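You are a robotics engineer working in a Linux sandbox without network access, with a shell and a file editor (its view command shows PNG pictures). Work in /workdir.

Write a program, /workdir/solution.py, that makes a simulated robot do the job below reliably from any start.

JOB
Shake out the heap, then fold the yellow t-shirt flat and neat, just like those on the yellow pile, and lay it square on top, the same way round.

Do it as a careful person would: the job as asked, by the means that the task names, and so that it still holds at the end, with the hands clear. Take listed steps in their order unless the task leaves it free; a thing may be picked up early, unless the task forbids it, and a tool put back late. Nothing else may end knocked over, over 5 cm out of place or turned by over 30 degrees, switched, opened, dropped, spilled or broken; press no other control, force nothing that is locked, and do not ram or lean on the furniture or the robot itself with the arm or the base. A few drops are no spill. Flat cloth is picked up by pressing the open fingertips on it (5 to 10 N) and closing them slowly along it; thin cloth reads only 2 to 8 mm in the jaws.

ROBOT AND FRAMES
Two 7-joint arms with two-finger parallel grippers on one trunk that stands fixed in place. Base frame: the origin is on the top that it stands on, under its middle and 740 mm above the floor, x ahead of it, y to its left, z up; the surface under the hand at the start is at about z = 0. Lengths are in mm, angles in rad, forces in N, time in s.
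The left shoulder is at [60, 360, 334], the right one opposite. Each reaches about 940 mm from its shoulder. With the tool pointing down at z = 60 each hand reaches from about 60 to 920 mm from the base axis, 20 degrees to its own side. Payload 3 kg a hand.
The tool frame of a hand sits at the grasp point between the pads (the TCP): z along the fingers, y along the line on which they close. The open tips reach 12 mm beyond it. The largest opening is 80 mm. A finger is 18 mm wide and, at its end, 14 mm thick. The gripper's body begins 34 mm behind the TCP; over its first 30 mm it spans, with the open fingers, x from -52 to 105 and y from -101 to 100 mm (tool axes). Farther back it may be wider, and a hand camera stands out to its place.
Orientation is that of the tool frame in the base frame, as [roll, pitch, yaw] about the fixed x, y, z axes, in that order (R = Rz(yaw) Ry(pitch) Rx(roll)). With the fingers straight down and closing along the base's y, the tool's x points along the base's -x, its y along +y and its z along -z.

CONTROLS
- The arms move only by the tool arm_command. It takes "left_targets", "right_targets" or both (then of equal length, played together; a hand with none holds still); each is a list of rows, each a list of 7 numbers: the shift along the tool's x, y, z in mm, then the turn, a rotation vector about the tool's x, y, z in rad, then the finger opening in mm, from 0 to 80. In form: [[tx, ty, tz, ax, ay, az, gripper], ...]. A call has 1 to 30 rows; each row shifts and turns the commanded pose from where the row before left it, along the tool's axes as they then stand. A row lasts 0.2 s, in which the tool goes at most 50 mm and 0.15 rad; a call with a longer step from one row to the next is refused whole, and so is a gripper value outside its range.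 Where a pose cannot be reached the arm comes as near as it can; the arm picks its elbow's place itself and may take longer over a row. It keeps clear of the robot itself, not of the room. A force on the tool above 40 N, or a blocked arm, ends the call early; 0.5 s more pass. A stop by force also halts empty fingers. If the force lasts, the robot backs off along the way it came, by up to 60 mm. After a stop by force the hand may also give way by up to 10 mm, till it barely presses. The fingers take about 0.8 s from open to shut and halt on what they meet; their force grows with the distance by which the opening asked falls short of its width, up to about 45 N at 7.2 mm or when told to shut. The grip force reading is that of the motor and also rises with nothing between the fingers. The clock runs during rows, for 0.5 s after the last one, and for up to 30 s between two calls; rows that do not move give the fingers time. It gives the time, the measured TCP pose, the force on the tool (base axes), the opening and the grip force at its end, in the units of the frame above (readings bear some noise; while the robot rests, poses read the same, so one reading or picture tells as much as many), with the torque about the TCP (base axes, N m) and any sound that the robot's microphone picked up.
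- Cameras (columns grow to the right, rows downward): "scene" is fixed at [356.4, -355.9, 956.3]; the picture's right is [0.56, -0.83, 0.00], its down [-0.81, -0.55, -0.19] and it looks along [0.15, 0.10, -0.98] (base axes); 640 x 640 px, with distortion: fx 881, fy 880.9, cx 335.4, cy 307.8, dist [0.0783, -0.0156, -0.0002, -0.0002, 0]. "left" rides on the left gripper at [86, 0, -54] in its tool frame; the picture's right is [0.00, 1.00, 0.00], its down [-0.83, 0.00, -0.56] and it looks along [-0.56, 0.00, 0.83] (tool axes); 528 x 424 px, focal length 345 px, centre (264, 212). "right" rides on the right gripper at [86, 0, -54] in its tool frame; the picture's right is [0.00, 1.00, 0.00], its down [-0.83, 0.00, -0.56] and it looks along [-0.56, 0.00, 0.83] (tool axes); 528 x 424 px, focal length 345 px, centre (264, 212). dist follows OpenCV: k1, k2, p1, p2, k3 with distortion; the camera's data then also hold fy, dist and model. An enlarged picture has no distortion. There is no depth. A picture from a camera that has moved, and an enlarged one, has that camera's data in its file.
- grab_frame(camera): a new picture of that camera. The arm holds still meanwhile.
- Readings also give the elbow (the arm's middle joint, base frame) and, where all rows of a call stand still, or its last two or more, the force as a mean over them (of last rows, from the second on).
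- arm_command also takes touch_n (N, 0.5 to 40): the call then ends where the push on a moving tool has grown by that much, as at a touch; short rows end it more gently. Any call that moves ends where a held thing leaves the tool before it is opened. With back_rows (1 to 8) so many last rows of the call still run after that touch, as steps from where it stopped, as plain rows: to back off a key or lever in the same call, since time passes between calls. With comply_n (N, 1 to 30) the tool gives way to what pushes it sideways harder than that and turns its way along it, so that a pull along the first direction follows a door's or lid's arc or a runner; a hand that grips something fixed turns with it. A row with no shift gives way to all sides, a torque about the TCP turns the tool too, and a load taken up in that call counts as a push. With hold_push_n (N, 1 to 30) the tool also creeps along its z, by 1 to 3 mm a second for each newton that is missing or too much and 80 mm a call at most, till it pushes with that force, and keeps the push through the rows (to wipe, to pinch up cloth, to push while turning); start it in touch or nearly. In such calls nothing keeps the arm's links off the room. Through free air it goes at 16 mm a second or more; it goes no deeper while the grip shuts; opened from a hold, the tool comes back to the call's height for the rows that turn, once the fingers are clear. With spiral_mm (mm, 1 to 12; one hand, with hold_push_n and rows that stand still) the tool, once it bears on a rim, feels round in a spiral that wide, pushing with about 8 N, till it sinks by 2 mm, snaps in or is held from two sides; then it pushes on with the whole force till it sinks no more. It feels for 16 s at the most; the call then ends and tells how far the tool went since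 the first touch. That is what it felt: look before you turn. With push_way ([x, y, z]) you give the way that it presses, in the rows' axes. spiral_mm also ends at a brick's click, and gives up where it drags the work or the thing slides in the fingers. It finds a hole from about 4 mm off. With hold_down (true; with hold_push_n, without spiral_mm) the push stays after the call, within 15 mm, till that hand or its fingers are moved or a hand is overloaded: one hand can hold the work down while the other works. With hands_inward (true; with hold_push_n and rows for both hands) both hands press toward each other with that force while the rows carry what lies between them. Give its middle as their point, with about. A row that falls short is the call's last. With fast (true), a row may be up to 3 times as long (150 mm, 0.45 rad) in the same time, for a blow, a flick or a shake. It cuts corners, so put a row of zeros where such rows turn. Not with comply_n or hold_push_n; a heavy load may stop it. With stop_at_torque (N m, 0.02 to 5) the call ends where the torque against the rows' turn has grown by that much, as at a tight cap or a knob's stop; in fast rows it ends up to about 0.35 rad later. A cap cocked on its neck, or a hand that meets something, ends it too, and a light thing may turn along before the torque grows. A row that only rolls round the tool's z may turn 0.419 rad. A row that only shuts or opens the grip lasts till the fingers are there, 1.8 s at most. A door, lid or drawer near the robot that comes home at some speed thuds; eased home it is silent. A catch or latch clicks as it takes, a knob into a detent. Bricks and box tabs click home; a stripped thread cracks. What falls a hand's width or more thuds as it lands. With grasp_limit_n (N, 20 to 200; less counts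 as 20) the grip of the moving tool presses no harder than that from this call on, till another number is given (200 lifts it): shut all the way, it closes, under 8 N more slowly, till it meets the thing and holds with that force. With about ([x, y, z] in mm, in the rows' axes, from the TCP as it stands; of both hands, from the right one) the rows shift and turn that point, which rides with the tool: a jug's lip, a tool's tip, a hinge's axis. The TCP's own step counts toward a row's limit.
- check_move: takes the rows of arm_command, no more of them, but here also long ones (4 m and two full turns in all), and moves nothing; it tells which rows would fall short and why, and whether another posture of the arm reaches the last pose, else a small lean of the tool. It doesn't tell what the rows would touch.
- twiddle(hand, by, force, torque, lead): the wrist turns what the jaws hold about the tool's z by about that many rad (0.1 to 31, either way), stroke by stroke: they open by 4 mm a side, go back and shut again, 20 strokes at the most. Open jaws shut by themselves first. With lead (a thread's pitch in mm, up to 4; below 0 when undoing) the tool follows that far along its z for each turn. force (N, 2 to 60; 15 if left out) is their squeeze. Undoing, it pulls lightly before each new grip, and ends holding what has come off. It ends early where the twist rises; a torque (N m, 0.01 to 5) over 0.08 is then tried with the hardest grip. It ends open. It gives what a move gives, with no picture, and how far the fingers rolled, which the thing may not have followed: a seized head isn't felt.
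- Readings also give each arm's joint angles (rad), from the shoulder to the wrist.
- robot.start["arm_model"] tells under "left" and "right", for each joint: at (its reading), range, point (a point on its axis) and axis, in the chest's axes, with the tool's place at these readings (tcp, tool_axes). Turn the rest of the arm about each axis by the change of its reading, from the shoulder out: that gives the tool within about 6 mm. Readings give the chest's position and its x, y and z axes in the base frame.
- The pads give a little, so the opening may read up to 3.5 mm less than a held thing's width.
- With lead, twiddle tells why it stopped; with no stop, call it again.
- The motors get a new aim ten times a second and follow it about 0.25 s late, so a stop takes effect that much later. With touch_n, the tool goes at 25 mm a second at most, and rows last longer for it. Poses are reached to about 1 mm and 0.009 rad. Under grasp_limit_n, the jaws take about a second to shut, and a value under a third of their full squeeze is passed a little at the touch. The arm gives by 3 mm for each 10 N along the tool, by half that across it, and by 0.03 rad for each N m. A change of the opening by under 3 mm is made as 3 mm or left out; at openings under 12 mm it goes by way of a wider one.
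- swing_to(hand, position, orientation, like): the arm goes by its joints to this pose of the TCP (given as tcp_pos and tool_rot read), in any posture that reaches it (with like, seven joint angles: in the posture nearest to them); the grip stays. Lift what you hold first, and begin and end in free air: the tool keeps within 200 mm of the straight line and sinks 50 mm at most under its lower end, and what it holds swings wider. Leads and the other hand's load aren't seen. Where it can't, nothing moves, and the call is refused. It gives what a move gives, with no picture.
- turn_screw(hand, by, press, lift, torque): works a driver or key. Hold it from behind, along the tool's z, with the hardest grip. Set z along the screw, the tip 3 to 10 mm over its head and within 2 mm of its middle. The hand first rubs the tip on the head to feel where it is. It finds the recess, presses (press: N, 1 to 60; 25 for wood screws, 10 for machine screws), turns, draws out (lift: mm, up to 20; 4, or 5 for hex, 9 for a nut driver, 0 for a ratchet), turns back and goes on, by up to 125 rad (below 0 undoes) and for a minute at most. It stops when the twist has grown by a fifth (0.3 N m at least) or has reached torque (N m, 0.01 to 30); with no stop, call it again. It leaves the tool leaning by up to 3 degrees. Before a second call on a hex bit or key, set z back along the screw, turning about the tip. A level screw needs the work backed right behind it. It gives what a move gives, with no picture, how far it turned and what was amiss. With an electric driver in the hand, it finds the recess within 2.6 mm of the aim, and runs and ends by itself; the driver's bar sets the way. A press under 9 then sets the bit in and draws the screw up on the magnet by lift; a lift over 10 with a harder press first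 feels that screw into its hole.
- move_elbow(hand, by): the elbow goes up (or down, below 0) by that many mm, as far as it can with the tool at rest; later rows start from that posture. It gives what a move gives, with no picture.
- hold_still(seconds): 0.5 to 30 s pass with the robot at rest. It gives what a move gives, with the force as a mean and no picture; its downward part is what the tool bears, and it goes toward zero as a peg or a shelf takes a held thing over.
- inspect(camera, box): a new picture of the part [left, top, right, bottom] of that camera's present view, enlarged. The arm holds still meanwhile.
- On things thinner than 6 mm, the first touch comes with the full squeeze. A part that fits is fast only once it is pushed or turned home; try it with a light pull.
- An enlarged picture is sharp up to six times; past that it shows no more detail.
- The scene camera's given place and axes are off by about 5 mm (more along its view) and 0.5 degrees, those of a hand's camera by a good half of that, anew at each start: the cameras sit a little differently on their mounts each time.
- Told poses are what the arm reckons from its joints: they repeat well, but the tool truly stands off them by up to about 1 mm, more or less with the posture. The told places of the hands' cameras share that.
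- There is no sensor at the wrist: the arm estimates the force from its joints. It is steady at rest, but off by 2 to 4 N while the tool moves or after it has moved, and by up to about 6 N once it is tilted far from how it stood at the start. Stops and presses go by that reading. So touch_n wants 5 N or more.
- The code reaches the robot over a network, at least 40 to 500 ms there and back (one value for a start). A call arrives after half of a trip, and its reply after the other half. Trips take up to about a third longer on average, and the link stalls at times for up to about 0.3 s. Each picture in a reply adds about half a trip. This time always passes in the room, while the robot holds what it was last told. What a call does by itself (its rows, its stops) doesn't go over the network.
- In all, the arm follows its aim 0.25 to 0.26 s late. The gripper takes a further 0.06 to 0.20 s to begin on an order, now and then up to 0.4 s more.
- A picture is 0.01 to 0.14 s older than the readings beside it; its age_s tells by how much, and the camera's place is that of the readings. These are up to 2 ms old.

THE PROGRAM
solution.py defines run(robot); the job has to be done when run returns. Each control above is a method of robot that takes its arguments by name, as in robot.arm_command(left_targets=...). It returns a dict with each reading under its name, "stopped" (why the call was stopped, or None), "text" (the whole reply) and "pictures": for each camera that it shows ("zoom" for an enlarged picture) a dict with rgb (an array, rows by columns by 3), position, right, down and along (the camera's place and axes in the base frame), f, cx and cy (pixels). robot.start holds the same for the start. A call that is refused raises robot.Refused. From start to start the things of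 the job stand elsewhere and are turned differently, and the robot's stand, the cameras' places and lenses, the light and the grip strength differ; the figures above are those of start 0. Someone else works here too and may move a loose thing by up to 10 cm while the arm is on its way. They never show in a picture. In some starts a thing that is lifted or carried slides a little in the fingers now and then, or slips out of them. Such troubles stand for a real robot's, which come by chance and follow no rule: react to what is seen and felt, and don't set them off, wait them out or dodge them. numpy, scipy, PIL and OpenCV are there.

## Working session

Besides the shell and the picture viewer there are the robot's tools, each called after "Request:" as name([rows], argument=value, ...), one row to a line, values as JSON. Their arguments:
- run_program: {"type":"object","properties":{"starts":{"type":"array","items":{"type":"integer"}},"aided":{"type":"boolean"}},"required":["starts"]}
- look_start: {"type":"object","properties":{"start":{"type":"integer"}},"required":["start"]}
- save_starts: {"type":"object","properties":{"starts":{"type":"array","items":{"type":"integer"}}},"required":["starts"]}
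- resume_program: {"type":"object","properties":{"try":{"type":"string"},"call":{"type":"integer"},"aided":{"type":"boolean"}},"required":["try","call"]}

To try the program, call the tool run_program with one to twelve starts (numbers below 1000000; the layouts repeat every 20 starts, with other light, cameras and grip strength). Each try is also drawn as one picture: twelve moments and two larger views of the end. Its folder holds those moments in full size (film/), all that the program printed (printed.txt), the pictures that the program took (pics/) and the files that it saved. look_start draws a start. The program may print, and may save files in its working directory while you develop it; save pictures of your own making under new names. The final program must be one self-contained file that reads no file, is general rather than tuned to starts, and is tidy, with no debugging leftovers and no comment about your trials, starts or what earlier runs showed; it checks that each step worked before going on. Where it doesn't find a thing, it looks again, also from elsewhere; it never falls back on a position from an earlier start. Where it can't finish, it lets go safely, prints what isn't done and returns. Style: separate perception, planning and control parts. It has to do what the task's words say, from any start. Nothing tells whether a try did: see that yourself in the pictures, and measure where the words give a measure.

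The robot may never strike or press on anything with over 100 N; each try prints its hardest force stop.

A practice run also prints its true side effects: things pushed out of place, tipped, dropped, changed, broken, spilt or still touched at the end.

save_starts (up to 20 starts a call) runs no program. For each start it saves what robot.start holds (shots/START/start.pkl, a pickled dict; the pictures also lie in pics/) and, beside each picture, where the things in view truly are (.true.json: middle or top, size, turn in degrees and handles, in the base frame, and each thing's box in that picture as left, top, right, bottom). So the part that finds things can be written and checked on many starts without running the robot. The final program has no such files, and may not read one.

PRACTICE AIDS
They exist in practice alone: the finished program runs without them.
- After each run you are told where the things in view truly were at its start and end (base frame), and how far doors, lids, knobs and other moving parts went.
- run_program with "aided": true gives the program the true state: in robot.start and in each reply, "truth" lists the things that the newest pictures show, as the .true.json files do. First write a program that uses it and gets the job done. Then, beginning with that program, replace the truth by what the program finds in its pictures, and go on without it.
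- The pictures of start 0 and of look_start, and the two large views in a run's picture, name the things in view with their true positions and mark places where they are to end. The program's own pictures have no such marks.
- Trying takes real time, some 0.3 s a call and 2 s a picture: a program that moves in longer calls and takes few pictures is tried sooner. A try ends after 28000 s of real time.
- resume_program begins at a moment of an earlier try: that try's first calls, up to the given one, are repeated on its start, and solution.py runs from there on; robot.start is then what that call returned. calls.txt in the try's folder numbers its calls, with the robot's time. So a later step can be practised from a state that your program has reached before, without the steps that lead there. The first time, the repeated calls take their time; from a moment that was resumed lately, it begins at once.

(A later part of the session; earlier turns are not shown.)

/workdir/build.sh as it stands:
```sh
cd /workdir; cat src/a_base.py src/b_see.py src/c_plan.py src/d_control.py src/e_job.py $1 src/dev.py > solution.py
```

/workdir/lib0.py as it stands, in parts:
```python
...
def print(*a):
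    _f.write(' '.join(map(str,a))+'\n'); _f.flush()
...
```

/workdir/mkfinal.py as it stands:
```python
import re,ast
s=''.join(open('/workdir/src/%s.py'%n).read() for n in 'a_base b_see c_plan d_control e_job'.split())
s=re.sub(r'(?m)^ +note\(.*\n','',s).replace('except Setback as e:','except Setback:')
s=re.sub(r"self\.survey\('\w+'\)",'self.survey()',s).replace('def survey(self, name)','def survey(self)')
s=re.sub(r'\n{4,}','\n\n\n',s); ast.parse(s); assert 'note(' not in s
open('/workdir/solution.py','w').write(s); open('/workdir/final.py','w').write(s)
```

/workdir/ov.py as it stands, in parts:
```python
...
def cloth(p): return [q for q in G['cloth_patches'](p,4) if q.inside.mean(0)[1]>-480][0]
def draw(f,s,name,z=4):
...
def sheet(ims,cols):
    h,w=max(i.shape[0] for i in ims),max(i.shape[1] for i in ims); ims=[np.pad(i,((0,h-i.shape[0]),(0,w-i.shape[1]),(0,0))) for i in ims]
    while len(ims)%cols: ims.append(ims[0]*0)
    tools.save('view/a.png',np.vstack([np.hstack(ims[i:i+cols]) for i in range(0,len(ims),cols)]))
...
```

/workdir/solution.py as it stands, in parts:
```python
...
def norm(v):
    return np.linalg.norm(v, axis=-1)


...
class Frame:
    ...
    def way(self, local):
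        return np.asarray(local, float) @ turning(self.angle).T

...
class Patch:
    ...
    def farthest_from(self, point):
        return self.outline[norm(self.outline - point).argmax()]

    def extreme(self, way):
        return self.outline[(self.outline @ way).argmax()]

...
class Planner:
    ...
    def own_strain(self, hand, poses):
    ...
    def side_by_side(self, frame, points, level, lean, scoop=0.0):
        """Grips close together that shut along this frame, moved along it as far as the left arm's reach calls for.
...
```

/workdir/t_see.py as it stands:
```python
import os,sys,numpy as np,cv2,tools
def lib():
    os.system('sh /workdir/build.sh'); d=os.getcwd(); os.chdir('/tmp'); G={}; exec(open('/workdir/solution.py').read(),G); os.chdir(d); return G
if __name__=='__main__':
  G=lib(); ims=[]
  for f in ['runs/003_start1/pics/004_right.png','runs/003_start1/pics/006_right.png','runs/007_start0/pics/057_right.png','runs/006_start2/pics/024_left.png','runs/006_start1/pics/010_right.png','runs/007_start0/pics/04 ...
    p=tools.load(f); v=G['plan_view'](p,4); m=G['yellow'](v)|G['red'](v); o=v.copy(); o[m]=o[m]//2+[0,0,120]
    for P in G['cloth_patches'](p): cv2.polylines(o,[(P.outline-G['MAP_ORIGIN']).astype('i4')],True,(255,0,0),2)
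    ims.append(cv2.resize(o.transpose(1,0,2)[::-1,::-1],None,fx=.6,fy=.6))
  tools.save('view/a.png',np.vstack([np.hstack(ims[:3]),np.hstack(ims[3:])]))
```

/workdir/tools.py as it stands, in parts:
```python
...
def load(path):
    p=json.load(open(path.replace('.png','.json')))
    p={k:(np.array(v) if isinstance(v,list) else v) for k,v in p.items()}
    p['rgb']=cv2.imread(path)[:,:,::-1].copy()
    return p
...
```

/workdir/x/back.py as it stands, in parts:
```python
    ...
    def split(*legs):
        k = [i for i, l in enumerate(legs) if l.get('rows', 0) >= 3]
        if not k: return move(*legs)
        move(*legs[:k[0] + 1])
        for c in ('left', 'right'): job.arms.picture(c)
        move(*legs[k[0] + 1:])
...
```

View /workdir/view/a.png

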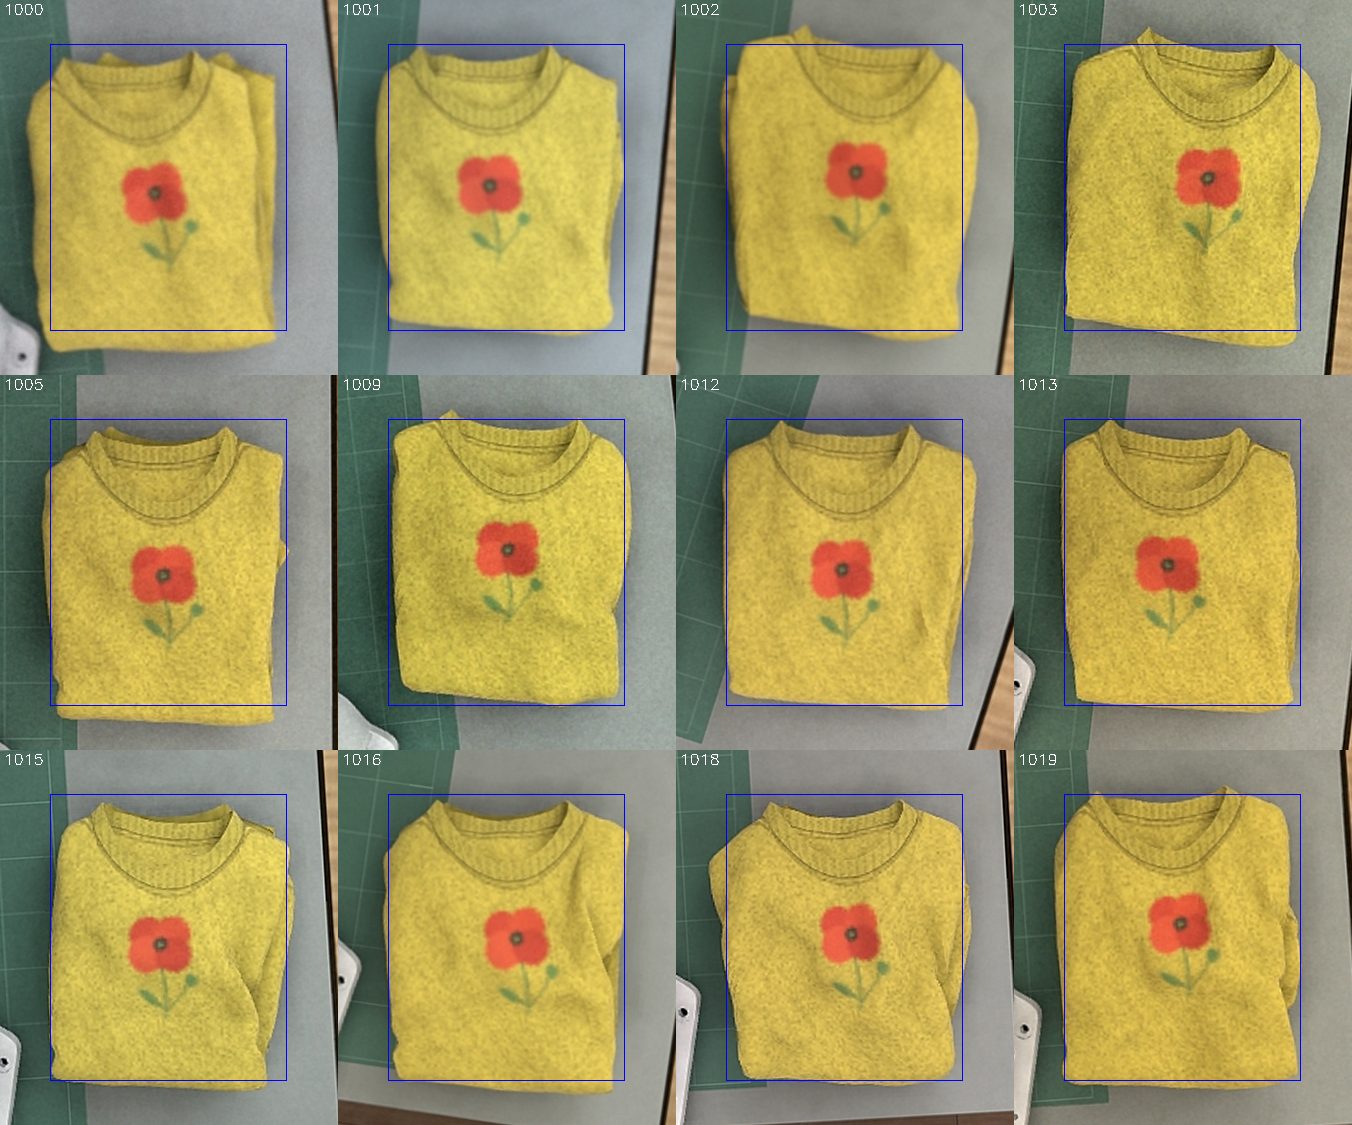

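```bash
cd /workdir && cat > replay.py <<'E'
import sys,glob,numpy as np,tools,re,pickle
from multiprocessing import Pool
from t_see import lib
G=lib(); G['note']=lambda *a:None; L=G['LAY']; SF=G['SIDE_FOLD']; norm=G['norm']; D=G['direction']
def one(d):
    pics=sorted(glob.glob(d+'/pics/*_right.png'),key=lambda f:int(f.split('/')[-1].split('_')[0]))[1:]
    T=[float(l.split()[1]) for l in open(d+'/calls.txt') if 'grab_frame' in l]; out=[]; st='H'; lays=[]; was=False; rec=[]
    for f,t in zip(pics,T):
        p=tools.load(f); pos=p['position']
        if not(pos[2]>500 and pos[1]>-300):
            if st not in('P',): st='H'
            if out and out[-1][0]!='.': out.append('.')
            continue
        try: c=[q for q in G['cloth_patches'](p,4) if q.inside.mean(0)[1]>-480][0]
        except IndexError: out.append('none'); st='S'; continue
        tag=st; rec.append((st,f,t))
        try:
            if st=='H': st='S'
            elif st=='S':
                h=c.extreme(D(-55)); n=norm(c.farthest_from(h)-h); st='S' if n<455 else 'O'; tag='s' if n<455 else 'S'
            elif st=='O':
                l,r=c.extreme(D(115)),c.extreme(D(-65))
                if G['diagonal_shirt'](c,r,l,-1): st='F'; lays=[]; was=False; tag='O+'
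                else: st='S'; tag='O<' if G['diagonal_shirt'](c,l,r,1) else 'O-'
            elif st=='F':
                lay=G['Lay'](c,L); fd=not G['shows_front'](lay.shirt) and not was
                fl=((1-lay.flatness)/.17,norm(lay.sleeve_off)/46,norm(lay.hem_off)/14,lay.crooked/6,abs(lay.fold(0)-SF(0))/14,abs(lay.fold(400)-SF(400))/13)
                tag='%s%.1f%s'%('T' if fd else 'f',max(fl),'bshcHC'[int(np.argmax(fl))])
                if not fd or max(fl)>1+.12*len(lays):
                    if len(lays)>(3 if fd else 6) or max(lays[-2:]+[lay.flatness])<.55 and len(lays)>1: st='S'; tag+='!'
                    lays.append(lay.flatness); was=fd
                else: st='HALF'
            elif st=='HALF':
                s=G['Packet'](c,125); e=G['end_corners'](s,c,11,12); tag='HALF[%.0fx%.0f a%.0f l%s]'%(s.length,s.width,s.angle,np.round(e['left']).astype(int).tolist()); st='P'
                try: G['Planner']().side_by_side(s,e,2.,18)
                except G['Setback']: st='H'; tag+='NOREACH'
            elif st=='P':
                s=G['Packet'](c,125); tag='P[%.0fx%.0f o%.0f f%.2f]'%(s.length,s.width,s.sticks_out,s.fullness)
                if out and any(o.startswith('P[') for o in out[-2:]): st='H'
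        except G['Setback'] as e: tag+='X'; st='H'
        out.append(tag+('@%d'%t if tag[0] in 'HP' else ''))
    return d[-4:]+': '+' '.join(out),rec
with Pool(12) as P: R=P.map(one,sorted(glob.glob('runs/%s_start*'%sys.argv[1])))
for r in R: print(r[0]+'\n')
pickle.dump(R,open('x/replay.pkl','wb'))
E
time python3 replay.py 037; cp final_037.py solution.py; nproc
```

```text
1000: H@9 s s S O+ f2.7H T1.2C f1.2b T0.8C HALF[440x188 a128 l[522, -318]]NOREACH@286 . H@297 s s s s . H@407 S O+ T5.5h FX . H@537 S O- S O+ T6.4h f7.4c T3.3h f6.4C . H@818 S O- S O- S O- s S O- S O+ f1.7b T1.2C f0.7h T1.1h HALF[435x185 a128 l[506, -303]]@1296 P[230x200 o6 f0.92]@1334 . P[195x227 o9 f0.96]@1366 .

1001: H@10 s S O- S O- S O- S O- S O- S O+ T2.6H f0.9C T0.4s HALF[433x175 a129 l[509, -325]]@551 P[217x187 o5 f0.93]@585 . P[195x224 o8 f0.96]@619 .

1002: H@8 S O< S O+ f4.7H T1.4H f1.1s T1.4s f1.1H T1.1s HALF[429x185 a130 l[520, -306]]NOREACH@350 . H@361 S O- S O- S O- S O+ f2.7H T1.2C f1.3C T0.9C HALF[431x185 a129 l[505, -298]]@759 P[229x196 o1 f0.93]@788 . P[195x226 o9 f0.96]@821 .

1003: H@8 s S O+ T4.7H f0.5C T0.8b HALF[434x181 a128 l[513, -315]]@232 P[221x189 o3 f0.94]@271 . P[198x226 o8 f0.96]@304 . H@348 . H@411 s S O+ T4.5H f0.8c T0.7s HALF[428x183 a128 l[510, -313]]@605 P[226x193 o4 f0.95]@637 . P[195x226 o9 f0.97]@668 . H@727 . H@791 s S O< S O- S O+ FX . H@1022 S O< S O+ f6.1H T3.5H f1.1H T0.9s HALF[435x184 a127 l[491, -305]]@1312 P[225x196 o3 f0.96]@1343 . P[195x226 o8 f0.97]@1374 .

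1005: H@12 s S O+ f4.7H T0.8s HALF[434x172 a128 l[496, -308]]@241 P[221x184 o11 f0.97]@275 . P[197x226 o9 f0.96]@312 .

1009: H@9 s S O+ T4.0H f0.4s T0.8s HALF[428x187 a127 l[516, -303]]NOREACH@230 . H@242 S O- S O- s s s s S O< S O- s S O< S O+ f2.0H T0.9h HALF[430x189 a131 l[504, -314]]@803 P[221x205 o6 f0.93]@832 . P[221x205 o5 f0.93]@844 H@870 S O- S O- s s s s s S O- S O< S O+ f4.0H f4.0H T0.5b HALF[432x177 a128 l[513, -332]]@1459 P[216x182 o4 f0.95]@1496 . P[194x223 o8 f0.96]@1540 .

1012: H@7 s S O- s s s S O< S O+ f4.6H T0.9b HALF[432x175 a130 l[498, -329]]@376 P[219x185 o4 f0.92]@408 . P[197x227 o8 f0.96]@442 . H@484 . H@548 S O- S O+ T6.7h f3.7H f1.4H T0.9C HALF[436x169 a126 l[479, -330]]@840 P[260x174 o4 f0.97]@870 . P[260x174 o4 f0.97]@881 H@905 s S O+ f3.0H T1.2b f0.9b T1.1b HALF[437x176 a130 l[496, -321]]@1150 P[215x186 o6 f0.95]@1182 . P[194x227 o9 f0.97]@1213 .

1013: H@8 s s S O+ f4.4h T0.9c HALF[426x174 a128 l[512, -340]]@219 P[219x181 o3 f0.95]@246 . P[196x225 o9 f0.97]@286 .

1015: H@10 S O< S O- S O- S O- S O+ f3.4H T1.4s f1.5C T1.4C f1.5C T1.6s! S O- S O- s S O+ T11.5h FX . H@823 s s S O+ FX . H@995 S O- S O< S O+ f4.1H T0.8b HALF[434x172 a130 l[504, -326]]@1282 P[216x177 o3 f0.94]@1309 . P[193x224 o9 f0.97]@1345 .

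1016: H@8 s s s s s s S O- S O+ f4.8H T1.0b HALF[440x181 a129 l[510, -330]]@371 P[218x191 o3 f0.92]@403 . P[198x228 o9 f0.97]@438 .

1018: H@9 s s s S O- s s s s s S O< S O+ FX . H@438 S O+ FX . H@550 S O+ T2.7H f0.3s T1.2H HALF[440x174 a128 l[492, -327]]@756 P[224x195 o5 f0.93]@788 . P[193x224 o9 f0.97]@824 . H@896 . H@968 S . H@1012 . H@1033 S O+ f3.5H T0.8s HALF[430x182 a127 l[508, -315]]@1179 P[213x192 o6 f0.93]@1215 . P[191x224 o8 f0.97]@1249 .

1019: H@12 s s s s s s S O- S O- S O+ T3.0H f1.9H T1.4s f1.4h T1.4s HALF[429x185 a129 l[522, -309]]NOREACH@618 . H@633 s s s s s s s s s s s s S O+ T10.9h f10.6c T8.3h! s S O+ T3.1H f0.8H T0.9s HALF[430x185 a128 l[519, -309]]NOREACH@1406 . H@1421 s s s s S O+ f3.4H T1.0s HALF[428x188 a126 l[502, -315]]@1708 P[224x195 o4 f0.94]@1741 . P[194x225 o10 f0.97]@1791 .

2
real	3m10.072s
user	5m7.917s
sys	0m41.147s
```

```bash
cd /workdir && cat > rv.py <<'E'
import sys,pickle
from ov import draw,sheet
R={r[0][:4]:r[1] for r in pickle.load(open('x/replay.pkl','rb'))}; ims=[]
for a in sys.argv[3:]:
    k,st,i,j=a.split(':'); ims+=[draw(f,float(sys.argv[2]),'diag') for s,f,t in [x for x in R[k] if x[0] in st.split(',')][int(i):int(j)]]
sheet(ims,int(sys.argv[1]))
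E
python3 rv.py 6 2.2 1001:O:0:6 1002:O:2:6 1015:O:1:5 1000:O:3:8 1009:O:1:4 1019:O:0:2; cp view/a.png view/b.png; python3 rv.py 6 2.2 1019:S:9:21 1016:S:0:6 1018:S:4:10; cp final_037.py solution.py
```

```text
(no output)
```

View /workdir/view/b.png

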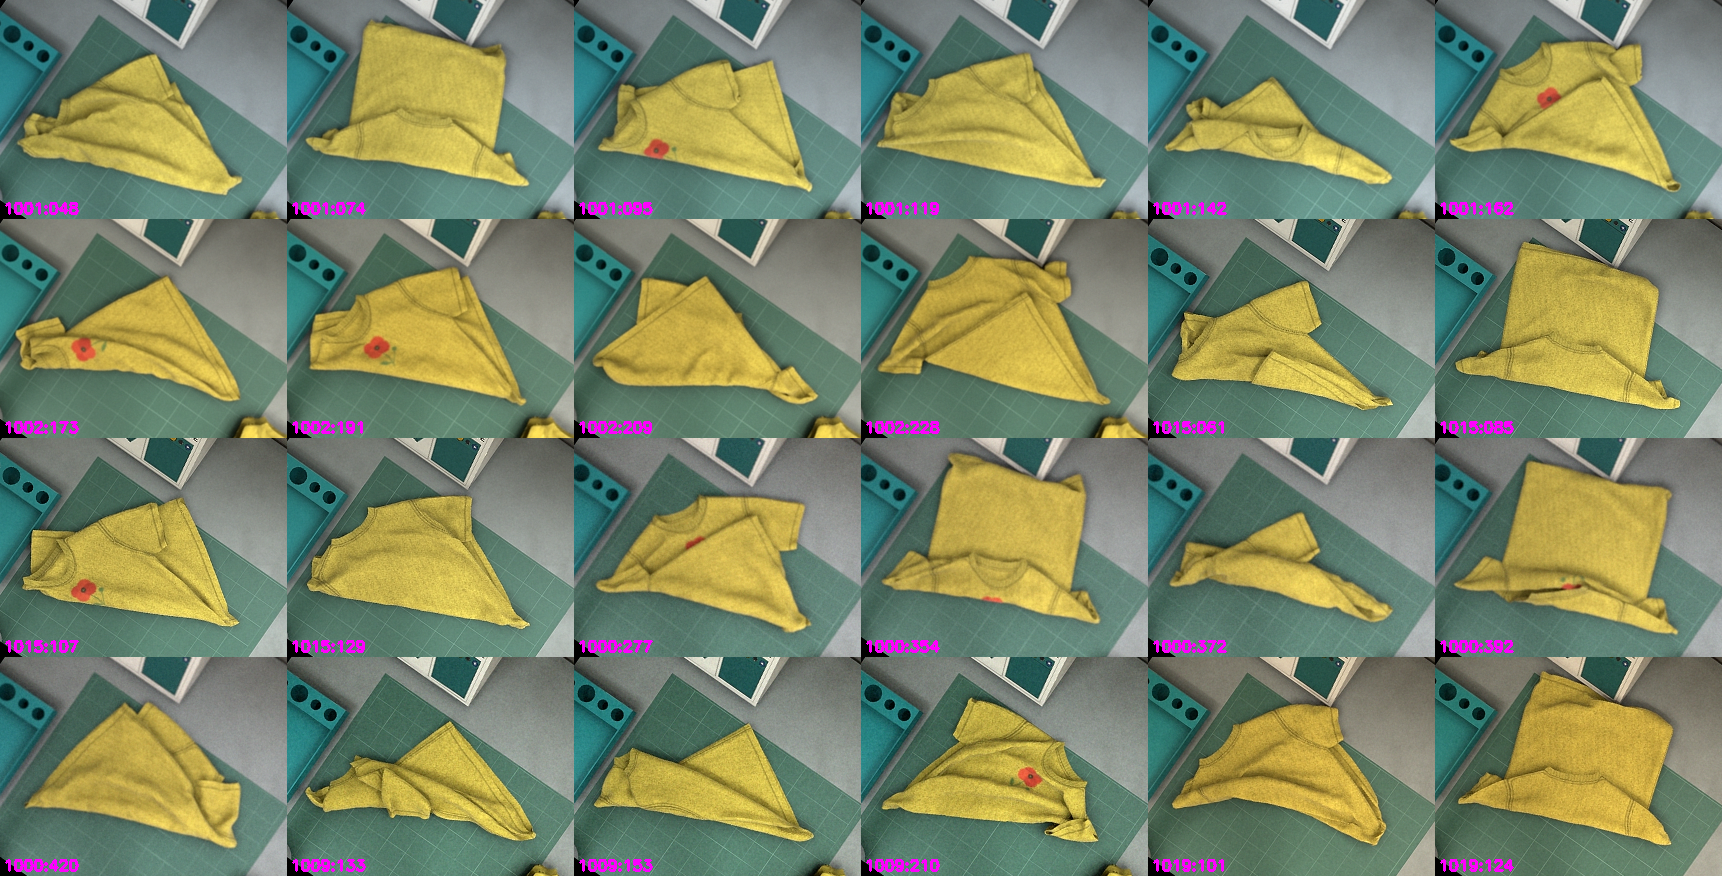

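View /workdir/view/a.png

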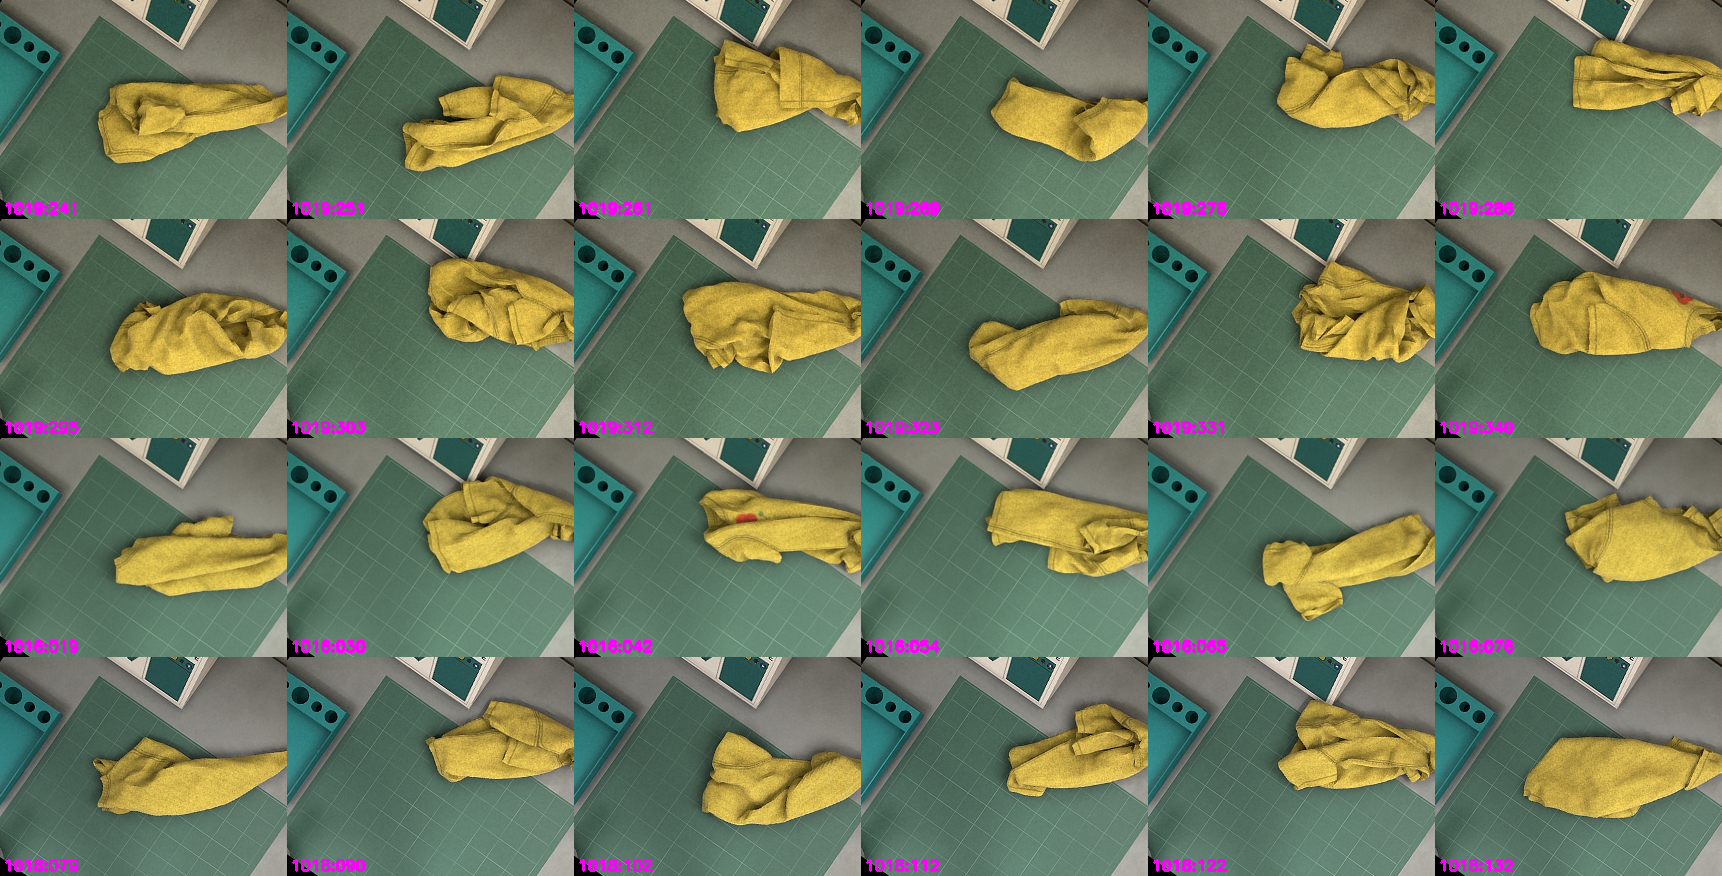

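```bash
cd /workdir && for d in runs/037_start*; do echo $d $(stat -c %y $d/calls.txt | cut -c12-19) $(ls -t --time-style=+%T -l $d/pics | sed -n 2p | awk '{print $6}') $(tail -1 $d/calls.txt); done; cat > t_reach.py <<'E'
import pickle,numpy as np,tools,fin
from ov import G,cloth,sheet
R=pickle.load(open('x/replay.pkl','rb')); P=G['Planner'](); out=[]
for r in R:
  for s,f,t in r[1]:
    if s=='HALF':
        c=cloth(tools.load(f)); S=G['Packet'](c,125); e=G['end_corners'](S,c,11,12); out.append((S.origin,S.angle,S.length,e))
        row=[]
        for sw,sh in ((0,0),(6,0),(12,0),(12,20),(12,45),(-8,0),(20,0)):
            g=G['touching'](e['left']+S.way((sh,0)),2,S.angle-270+sw,-22); row.append(np.round(P.own_strain('left',g[None])[0][0,1:],2).tolist())
        print(r[0][:4],round(S.angle),np.round(e['left']),row)
pickle.dump(out,open('x/strips.pkl','wb'))
E
python3 t_reach.py; cp final_037.py solution.py
```

```text
runs/037_start1000 00:00:00 00:00:00 490 1445.0 s grab_frame
runs/037_start1001 00:00:00 00:00:00 219 709.0 s grab_frame
runs/037_start1002 00:00:00 00:00:00 285 911.0 s grab_frame
runs/037_start1003 00:00:00 00:00:00 493 1452.6 s grab_frame
runs/037_start1005 00:00:00 00:00:00 117 411.0 s grab_frame
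runs/037_start1009 00:00:00 00:00:00 524 1625.9 s grab_frame
runs/037_start1012 00:00:00 00:00:00 446 1303.7 s grab_frame
runs/037_start1013 00:00:00 00:00:00 122 368.8 s grab_frame
runs/037_start1015 00:00:00 00:00:00 452 1424.8 s grab_frame
runs/037_start1016 00:00:00 00:00:00 170 522.2 s grab_frame
runs/037_start1018 00:00:00 00:00:00 450 1340.9 s grab_frame
runs/037_start1019 00:00:00 00:00:00 549 1897.5 s grab_frame
1000 128 [ 522. -318.] [[2.05, 0.86], [1.81, 0.35], [1.58, 0.23], [0.96, 0.32], [0.2, 1.83], [2.38, 1.48], [1.28, 0.23]]
1000 128 [ 506. -303.] [[1.4, 0.23], [1.16, 0.23], [0.93, 0.24], [0.32, 1.45], [0.0, 1.68], [1.73, 0.29], [0.63, 0.87]]
1001 129 [ 509. -325.] [[1.95, 0.23], [1.71, 0.23], [1.48, 0.23], [0.87, 0.23], [0.1, 1.31], [2.28, 0.51], [1.19, 0.23]]
1002 130 [ 520. -306.] [[1.69, 0.58], [1.45, 0.23], [1.22, 0.23], [0.61, 1.3], [0.0, 2.51], [2.02, 1.21], [0.93, 0.72]]
1002 129 [ 505. -298.] [[1.23, 0.23], [0.99, 0.23], [0.76, 0.68], [0.15, 1.88], [0.0, 1.46], [1.56, 0.23], [0.47, 1.3]]
1003 128 [ 513. -315.] [[1.81, 0.23], [1.57, 0.23], [1.34, 0.23], [0.73, 0.54], [0.0, 2.05], [2.14, 0.83], [1.05, 0.23]]
1003 128 [ 510. -313.] [[1.72, 0.23], [1.47, 0.23], [1.24, 0.23], [0.63, 0.69], [0.0, 1.98], [2.04, 0.61], [0.95, 0.23]]
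1003 127 [ 491. -305.] [[1.22, 0.23], [0.98, 0.23], [0.75, 0.23], [0.13, 1.17], [0.0, 0.68], [1.55, 0.23], [0.45, 0.59]]
1005 128 [ 496. -308.] [[1.34, 0.23], [1.1, 0.23], [0.87, 0.23], [0.25, 1.05], [0.0, 0.95], [1.66, 0.23], [0.57, 0.47]]
1009 127 [ 516. -303.] [[1.66, 0.5], [1.41, 0.23], [1.18, 0.23], [0.57, 1.32], [0.0, 2.6], [1.99, 1.1], [0.88, 0.74]]
1009 131 [ 504. -314.] [[1.53, 0.23], [1.29, 0.23], [1.07, 0.23], [0.45, 0.73], [0.0, 1.1], [1.86, 0.23], [0.78, 0.23]]
1009 128 [ 513. -332.] [[2.22, 0.27], [1.98, 0.23], [1.75, 0.23], [1.13, 0.23], [0.37, 0.75], [2.55, 0.88], [1.45, 0.23]]
1012 130 [ 498. -329.] [[1.81, 0.23], [1.57, 0.23], [1.35, 0.23], [0.73, 0.23], [0.0, 0.78], [2.14, 0.23], [1.06, 0.23]]
1012 126 [ 479. -330.] [[1.64, 0.23], [1.4, 0.23], [1.17, 0.23], [0.55, 0.23], [0.0, 0.23], [1.97, 0.23], [0.87, 0.23]]
1012 130 [ 496. -321.] [[1.59, 0.23], [1.35, 0.23], [1.12, 0.23], [0.51, 0.23], [0.0, 0.66], [1.91, 0.23], [0.83, 0.23]]
1013 128 [ 512. -340.] [[2.39, 0.23], [2.15, 0.23], [1.92, 0.23], [1.3, 0.23], [0.54, 0.23], [2.72, 0.32], [1.63, 0.23]]
1015 130 [ 504. -326.] [[1.84, 0.23], [1.6, 0.23], [1.37, 0.23], [0.76, 0.23], [0.0, 1.17], [2.16, 0.23], [1.08, 0.23]]
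1016 129 [ 510. -330.] [[2.08, 0.23], [1.84, 0.23], [1.61, 0.23], [1.0, 0.23], [0.23, 0.93], [2.41, 0.59], [1.32, 0.23]]
1018 128 [ 492. -327.] [[1.7, 0.23], [1.47, 0.23], [1.24, 0.23], [0.62, 0.23], [0.0, 0.57], [2.03, 0.23], [0.95, 0.23]]
1018 127 [ 508. -315.] [[1.75, 0.23], [1.51, 0.23], [1.27, 0.23], [0.66, 0.5], [0.0, 1.92], [2.08, 0.52], [0.98, 0.23]]
1019 129 [ 522. -309.] [[1.81, 0.75], [1.57, 0.24], [1.33, 0.23], [0.72, 1.06], [0.0, 2.55], [2.13, 1.38], [1.04, 0.48]]
1019 128 [ 519. -309.] [[1.79, 0.64], [1.55, 0.23], [1.32, 0.23], [0.7, 1.0], [0.0, 2.51], [2.12, 1.25], [1.02, 0.42]]
1019 126 [ 502. -315.] [[1.71, 0.23], [1.47, 0.23], [1.23, 0.23], [0.62, 0.34], [0.0, 1.69], [2.04, 0.23], [0.93, 0.23]]
```

```bash
cd /workdir && cmp solution.py final_037.py && echo same && wc -l solution.py && grep -n "TIME_LIMIT\|GRACE" solution.py && grep -n "def side_by_side" -A48 src/c_plan.py
```

```text
same
1219 solution.py
976:TIME_LIMIT = 1700.0  # s; after this no new attempt is begun
977:GRACE = 500.0  # s to end the one in hand
996:            if self.arms.readings["t"] > TIME_LIMIT + (0 if step == self.stretch_out else GRACE):
124:    def side_by_side(self, frame, points, level, lean, scoop=0.0):
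125-        """Grips close together that shut along this frame, moved along it as far as the left arm's reach calls for.
126-        The right hand leans this much away from its base. At a thick edge, the scoop angle sets the outer fingers down on the table."""
127-        for swerve, shift in [(0, 0), (6, 0)] + [(12, shift) for shift in range(0, 50, 5)]:
128-            left, right = (points[h] + frame.way((shift, 0)) for h in HANDS)
129-            grips = dict(left=touching(left, level, frame.angle - 270 + swerve, -22, -scoop),
130-                         right=touching(right, level, frame.angle - 90, lean, scoop))
131-            if self.own_strain("left", grips["left"][None])[0].max() < 0.8:
132-                return grips
133-        raise Setback("the left hand cannot reach its corner")
134-
135-    def pats(self, frame, spots, level):
136-        """Legs that press the right hand's open fingertips down to this level on both sides of each spot."""
137-        legs = []
138-        for spot in spots:
139-            low = self.pinches({"right": (frame.place(spot), frame.angle, frame.angle - 90)}, level)[0]["right"]
140-            high = moved(low, z=45)
141-            legs.append(dict(right=high, speed=400, open=80, exact=True))
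142-            legs += steady([dict(right=low, speed=120), dict(right=low, rows=2), dict(right=high)])
143-        return legs
144-
145-    def tracks(self, now, opening, legs):
146-        """Poses and finger openings, row by row, for legs: poses by hand, with 'speed' in mm/s,
147-        'rows' at least, 'open' in mm, and 'exact' or 'steady' where the hands may not lean to make room
148-        at the leg's end or on the way there."""
149-        hands = [h for h in HANDS if any(h in leg for leg in legs)]
150-        track, openings, exact = {h: [now[h]] for h in HANDS}, {h: [opening[h]] for h in hands}, []
151-        for leg in legs:
152-            change = {h: leg[h] - track[h][-1] if h in leg else np.zeros(6) for h in HANDS}
153-            step = leg.get("speed", 240.0) * 0.2
154-            turn = np.clip(step / 6, 8, 18)
155-            count = int(np.ceil(max(leg.get("rows", 1), *(max(norm(c[:3]) / step, norm(c[3:]) / turn) for c in change.values()))))
156-            for h in HANDS:
157-                track[h] += [track[h][-1] + change[h] * k / count for k in range(1, count + 1)]
158-            for h in hands:
159-                openings[h] += [leg["open"] if h in leg and "open" in leg else openings[h][-1]] * count
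160-            exact += ["steady" in leg] * (count - 1) + ["steady" in leg or "exact" in leg]
161-        return self.leant({h: np.array(t[1:]) for h, t in track.items()}, hands, np.array(exact)), {h: o[1:] for h, o in openings.items()}
162-
163-    def leant(self, track, hands, exact):
164-        """The tracks of these hands, leant smoothly and no more than reach and room call for."""
165-        shape = (len(exact), len(hands), 2)
166-        resting = {h: arm_shape(h, track[h])[1] for h in HANDS if h not in hands}
167-
168-        def poses(leans):
169-            return {h: track[h] + np.pad(leans[:, k], ((0, 0), (4, 0))) for k, h in enumerate(hands)}
170-
171-        def strains(leans):
172-            own = {h: self.own_strain(h, p) for h, p in poses(leans).items()}
```

```bash
cd /workdir && sed -i 's/^TIME_LIMIT = 1700.0/TIME_LIMIT = 2800.0/' src/e_job.py && python3 mkfinal.py && diff final_037.py solution.py; python3 -m py_compile solution.py && echo compiled; cp solution.py final_038.py; ls; for d in $(find . -path '*037*' -name calls.txt | sort); do echo "$d: $(tail -n 1 $d | cut -c1-90)"; done
```

```text
976c976
< TIME_LIMIT = 1700.0  # s; after this no new attempt is begun
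---
> TIME_LIMIT = 2800.0  # s; after this no new attempt is begun
compiled
__pycache__
build.sh
e1.py
ed.py
fin.py
fin2.py
final.py
final_037.py
final_038.py
gw.py
hm.py
ins.py
kin.py
lib0.py
log.txt
mkfinal.py
mock.py
mont.py
ov.py
pics
pv.py
replay.py
runs
rv.py
seq.py
shots
solution.py
src
src_v1
src_v10
src_v2
src_v3
src_v4
src_v5
src_v6
src_v7
src_v8
src_v9
start0
steps.py
summ.py
surv.py
t_back.py
t_box.py
t_crease.py
t_far.py
t_far2.py
t_half.py
t_k.py
t_k2.py
t_k3.py
t_k4.py
t_land.py
t_line.py
t_match.py
t_mock.py
t_nr.py
t_p.py
t_piles.py
t_probe.py
t_probe2.py
t_probe3.py
t_push.py
t_reach.py
t_see.py
t_st.py
t_stage.py
t_stage2.py
t_stk.py
t_w.py
t_x.py
tools.py
view
x
./runs/037_start1000/calls.txt: 490 1445.0 s grab_frame
./runs/037_start1001/calls.txt: 219 709.0 s grab_frame
./runs/037_start1002/calls.txt: 285 911.0 s grab_frame
./runs/037_start1003/calls.txt: 493 1452.6 s grab_frame
./runs/037_start1005/calls.txt: 117 411.0 s grab_frame
./runs/037_start1009/calls.txt: 524 1625.9 s grab_frame
./runs/037_start1012/calls.txt: 446 1303.7 s grab_frame
./runs/037_start1013/calls.txt: 122 368.8 s grab_frame
./runs/037_start1015/calls.txt: 452 1424.8 s grab_frame
./runs/037_start1016/calls.txt: 170 522.2 s grab_frame
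./runs/037_start1018/calls.txt: 450 1340.9 s grab_frame
./runs/037_start1019/calls.txt: 549 1897.5 s grab_frame
```

```bash
cd /workdir && sed -n 970,1219p final_037.py
```

```text
            with suppress(Setback):
                self.move(dict({h: moved(p, z=np.clip(370 - p[2], 0, lift)) for h, p in self.arms.poses().items()}, speed=400))


# ---------------------------------------------------------------- the job

TIME_LIMIT = 1700.0  # s; after this no new attempt is begun
GRACE = 500.0  # s to end the one in hand


class Job:
    """Each step looks at the shirt, does one thing to it and names the step that comes next."""

    def __init__(self, robot):
        self.arms, self.planner = Arms(robot), Planner()
        self.hands = Handling(self.arms, self.planner)
        self.misses = self.rejects = 0
        self.lays, self.was_face_down, self.stacked = [], False, None
        self.home = None  # the pile's place, while the pile is away from it
        self.far_ways = cycle([(10, 40), (65,)])

    def run(self):
        step, trouble = self.begin, "it would not open out"
        for _ in range(300):
            if step is None:
                return
            if self.arms.readings["t"] > TIME_LIMIT + (0 if step == self.stretch_out else GRACE):
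                break
            try:
                step, self.misses = step(), 0
            except (Setback, ValueError) as setback:
                print("Setback at %.0f s: %s" % (self.arms.readings["t"], setback))
                trouble, self.misses = str(setback), self.misses + 1
                self.hands.clear()
                if not isinstance(setback, Miss) or self.misses > 4:
                    step, self.misses = self.begin, 0
        self.hands.clear()
        print("Not done: the shirt does not lie folded and square on the pile in its place. Last trouble:", trouble)

    def deeper(self):
        """How much farther in from the cloth's edge to pinch, after pinches that caught nothing."""
        return 5.0 * self.misses

    def look_at_pile(self):
        """Finds the pile anew. While loose cloth hides it, it is taken to stand where it was last seen or pushed."""
        known = self.planner.pile
        for place in ([over(known)] if known else []) + list(PILE_VIEWS):
            picture = self.hands.view_from(place)
            pile = self.stacked.find_pile(picture, known) if self.stacked else find_pile(picture)
            if pile:
                self.planner.pile = pile
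                break
        if not self.planner.pile:
            raise Setback("the pile is not in view")
        return self.planner.pile

    def loose_cloth(self, places):
        """The largest piece of yellow cloth beside the pile, from the first of these places that shows one."""
        for place in places:
            picture = self.hands.view_from(place)
            for patch in cloth_patches(picture, 4.0, self.planner.pile.hides(picture, 4.0)):
                return patch
        return None

    def survey(self):
        cloth = self.loose_cloth([SURVEY])
        if not cloth:
            raise Setback("the shirt is not in view")
        return cloth

    def take(self, wishes, opening, level=2.0):
        grips, _ = self.planner.pinches(wishes, level)
        self.hands.take(grips, opening)
        return grips

    def hang(self, grips):
        self.hands.move(*trailing_path(grips))
        self.hands.let_go(["right"], 40)
        return self.return_pile if self.home else self.stretch_out

    def hang_by(self, cloth, tips):
        """Hangs the cloth up by the one of these tips that is the most pointed and the easiest to reach."""
        def effort(tip):
            try:
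                return len(cloth.near(tip)) / 25 + self.planner.pinches({"right": tip_wish(cloth, tip, 25)})[1] / 2
            except Setback:
                return np.inf

        return self.hang(self.take({"right": tip_wish(cloth, min(tips, key=effort), 25 + self.deeper())}, 40))

    def turn_by(self, shirt, hem, hem_across):
        """Takes the shirt by this point of its hem and by the shoulder above, pulls it taut and turns it over."""
        across = np.clip(collar_tip(shirt)[1], -58, -48) + 53 - SHOULDER_HOLD
        shoulder = shirt.place(outermost(shirt, shirt.patch, (1, 0), across - 3, across + 3) - (18 + self.deeper(), 0))
        axis = line_heading(dict(left=shoulder, right=hem))
        grips = self.take(dict(left=(shoulder, axis + 90, axis - 180), right=(hem, axis + 90, axis - 180 * (axis > 100))), 40)
        self.hands.move(*hoisting(grips, turning_path(grips, hem_across, min(norm(shoulder - hem) - 5, 355))[0]))
        self.hands.move(*turning_path(grips, hem_across, self.arms.tauten(410) - 4))
        self.hands.let_go(HANDS, 30)
        return self.fold_sides

    def slide(self, edge, goal, tolerance):
        """Pushes the pile by this edge until it has come as far as the goal."""
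        for _ in range(2):
            if way_to_go(self.planner.pile, edge, goal) < tolerance:
                return
            frames = steering(self.planner.pile, edge, goal)
            try:
                self.hands.push(edge, frames)
                self.planner.pile = frames[-1]
            except Setback:
                self.hands.clear()
            self.look_at_pile()

    def accept(self, flaw, complaint):
        """Turns down work whose flaw is over 1, and grows a little less strict each time."""
        if flaw > 1 + 0.1 * min(self.rejects, 3):
            self.rejects += 1
            raise Setback(complaint)

    def face_down_packet(self):
        cloth = self.survey()
        packet = Packet(cloth, LAY.angle)
        flaws = (*np.abs((packet.length + 6, packet.width + 3) - Pile.SIZE) / 18, packet.sticks_out / 15, (1 - packet.fullness) / 0.13)
        self.accept(max(flaws) - 0.15 * bool(self.home), "the packet is not neat")
        return packet, cloth

    def begin(self):
        self.hands.clear()
        self.stacked = None
        self.look_at_pile()
        return self.shake_out

    def shake_out(self):
        cloth = self.loose_cloth([SURVEY, *PILE_VIEWS])
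        if not cloth:
            return self.lift_off_pile
        return self.hang_by(cloth, cloth.corners())

    def lift_off_pile(self):
        """Feels for the shirt on the pile, spot by spot."""
        pile = self.planner.pile
        spot = pile.place([(20, 0), (-55, -45), (70, 45), (70, -45), (-55, 45)][self.misses])
        return self.hang(self.take({"right": (spot, pile.angle, pile.angle - 90)}, 50, Pile.TOP + 10))

    def stretch_out(self):
        """What hung lowest is a corner of the shirt. Once both ends of the trail are corners, it is spread between them."""
        cloth = self.survey()
        held = cloth.extreme(direction(-55))
        lowest = cloth.farthest_from(held)
        if norm(lowest - held) < 455:
            return self.hang_by(cloth, [lowest])
        grips = self.take({"left": tip_wish(cloth, lowest, 24 + self.deeper()), "right": tip_wish(cloth, held, 20 + self.deeper())}, 40)
        self.hands.move(*spreading_path(grips))
        self.hands.let_go(HANDS, 40)
        return self.open_out

    def open_out(self):
        """With a hem corner at the right end, the shirt can be taken by that and the shoulder above it."""
        cloth = self.survey()
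        left, right = cloth.extreme(direction(115)), cloth.extreme(direction(-65))
        shirt = diagonal_shirt(cloth, right, left, -1)
        if shirt:
            self.lays, self.was_face_down = [], False
            return self.turn_by(shirt, right + (22 + self.deeper()) * cloth.inward(right), 125)
        if diagonal_shirt(cloth, left, right, 1):
            return self.hang_by(cloth, [left])
        return self.hang_by(cloth, [cloth.extreme(direction(degrees)) for degrees in next(self.far_ways)])

    def fold_sides(self):
        """Turns the shirt over until it lies smooth and face down with its near side folded; then folds the far side."""
        cloth = self.survey()
        lay = Lay(cloth, LAY)
        shirt, patience = lay.shirt, 1 + 0.12 * len(self.lays)
        face_down = not shows_front(shirt) and not self.was_face_down
        flaws = ((1 - lay.flatness) / 0.17, norm(lay.sleeve_off) / 46, norm(lay.hem_off) / 14, lay.crooked / 6,
                 abs(lay.fold(0) - SIDE_FOLD(0)) / 14, abs(lay.fold(400) - SIDE_FOLD(400)) / 13)
        if not face_down or max(flaws) > patience:
            if len(self.lays) > (3 if face_down else 6) or max(self.lays[-2:] + [lay.flatness]) < 0.55 and len(self.lays) > 1:
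                return self.hang_by(cloth, [shirt.place(collar_tip(shirt))])
            hem = outermost(shirt, cloth, (-1, 0), -HEM_HOLD - 3, -HEM_HOLD + 3) + (22 + self.deeper(), 0)
            step = self.turn_by(shirt, shirt.place(hem), HEM_HOLD)
            self.lays.append(lay.flatness)
            self.was_face_down = face_down
            return step
        points, pulls, travels = far_fold(lay, 8 + self.deeper())
        grips = self.take({h: (p, shirt.angle + 90, shirt.angle - 180) for h, p in points.items()}, 28)
        self.hands.move(*side_folding_path(grips, shirt.way((0, 1)), pulls, travels))
        self.hands.let_go(HANDS, 24, shirt.way((0, 1)))
        return self.fold_in_half

    def fold_in_half(self):
        cloth = self.survey()
        strip = Packet(cloth, LAY.angle)
        if abs(strip.width - WIDTH) > 30 or strip.length < 405 or strip.sticks_out > 25:
            raise Setback("the sides are not folded straight")
        opening = 34.0
        grips = self.planner.side_by_side(strip, end_corners(strip, cloth, 11 + self.deeper(), 12), 2.0, 18)
        travels = {h: 2 * (strip.length / 2 - LENGTH - strip.local(p[:2])[0]) - opening - 12 for h, p in grips.items()}
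        self.hands.take(grips, opening)
        self.hands.lay_down(halving_path(grips, strip, travels), 22, brush=strip.way((1, 0)))
        return self.fetch_pile

    def fetch_pile(self):
        """With a neat packet ready, slides the pile round the right arm's base to where both hands reach over it."""
        self.face_down_packet()
        pile = self.look_at_pile()
        self.home = self.home or pile
        if self.misses:
            self.slide(LEFT_SIDE, Frame((pile.origin[0], self.home.origin[1]), 0), 40)
        self.slide(FOLD_END, Frame((OUTWARD_X, self.planner.pile.origin[1]), -9), 10)
        if self.planner.pile.origin[0] > HOMEWARD_X:
            self.slide(RIGHT_SIDE, STAGE, 10)
        pile = self.planner.pile
        if np.abs(pile.origin - STAGE.origin).max() > 18 or abs(pile.angle - STAGE.angle) > 7:
            raise Miss("the pile is out of the hands' reach")
        return self.stack

    def stack(self):
        packet, cloth = self.face_down_packet()
        grips = self.planner.side_by_side(packet, end_corners(packet, cloth, 13 + self.deeper(), 14), 8.0, 22, 6.0)
        self.hands.take(grips, 50, 8.0, 4.3)
        self.hands.lay_down(stacking_path(grips, packet.length, self.planner.pile), 26, brush=np.zeros(2), aside=(45, 0))
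        return self.smooth

    def smooth(self):
        self.check_stack()
        with suppress(Setback):
            self.hands.move(*self.planner.pats(self.planner.pile, PATS, Pile.TOP + 10))
        self.check_stack(slack=0)
        return self.return_pile

    def check_stack(self, slack=0.3):
        self.stacked = Stack(self.hands.view_from(over(self.planner.pile)), self.planner.pile)
        self.accept(self.stacked.flaw - slack, "the packet does not lie smooth and square on the pile")

    def return_pile(self):
        self.slide(COLLAR_END, Frame((HOMEWARD_X, self.look_at_pile().origin[1]), -2), 14)
        self.slide(LEFT_SIDE, homeward_bend(self.planner.pile, self.home), 14)
        for edge in (COLLAR_END, RIGHT_SIDE, LEFT_SIDE, FOLD_END):
            self.slide(edge, self.home, 14)
        pile = self.planner.pile
        if norm(pile.origin - self.home.origin) > 35 or abs(pile.angle - self.home.angle) > 18:
            raise Miss("the pile is not back in its place")
        self.home = None
        return self.check_stack if self.stacked else self.stretch_out


def run(robot):
    Job(robot).run()
```

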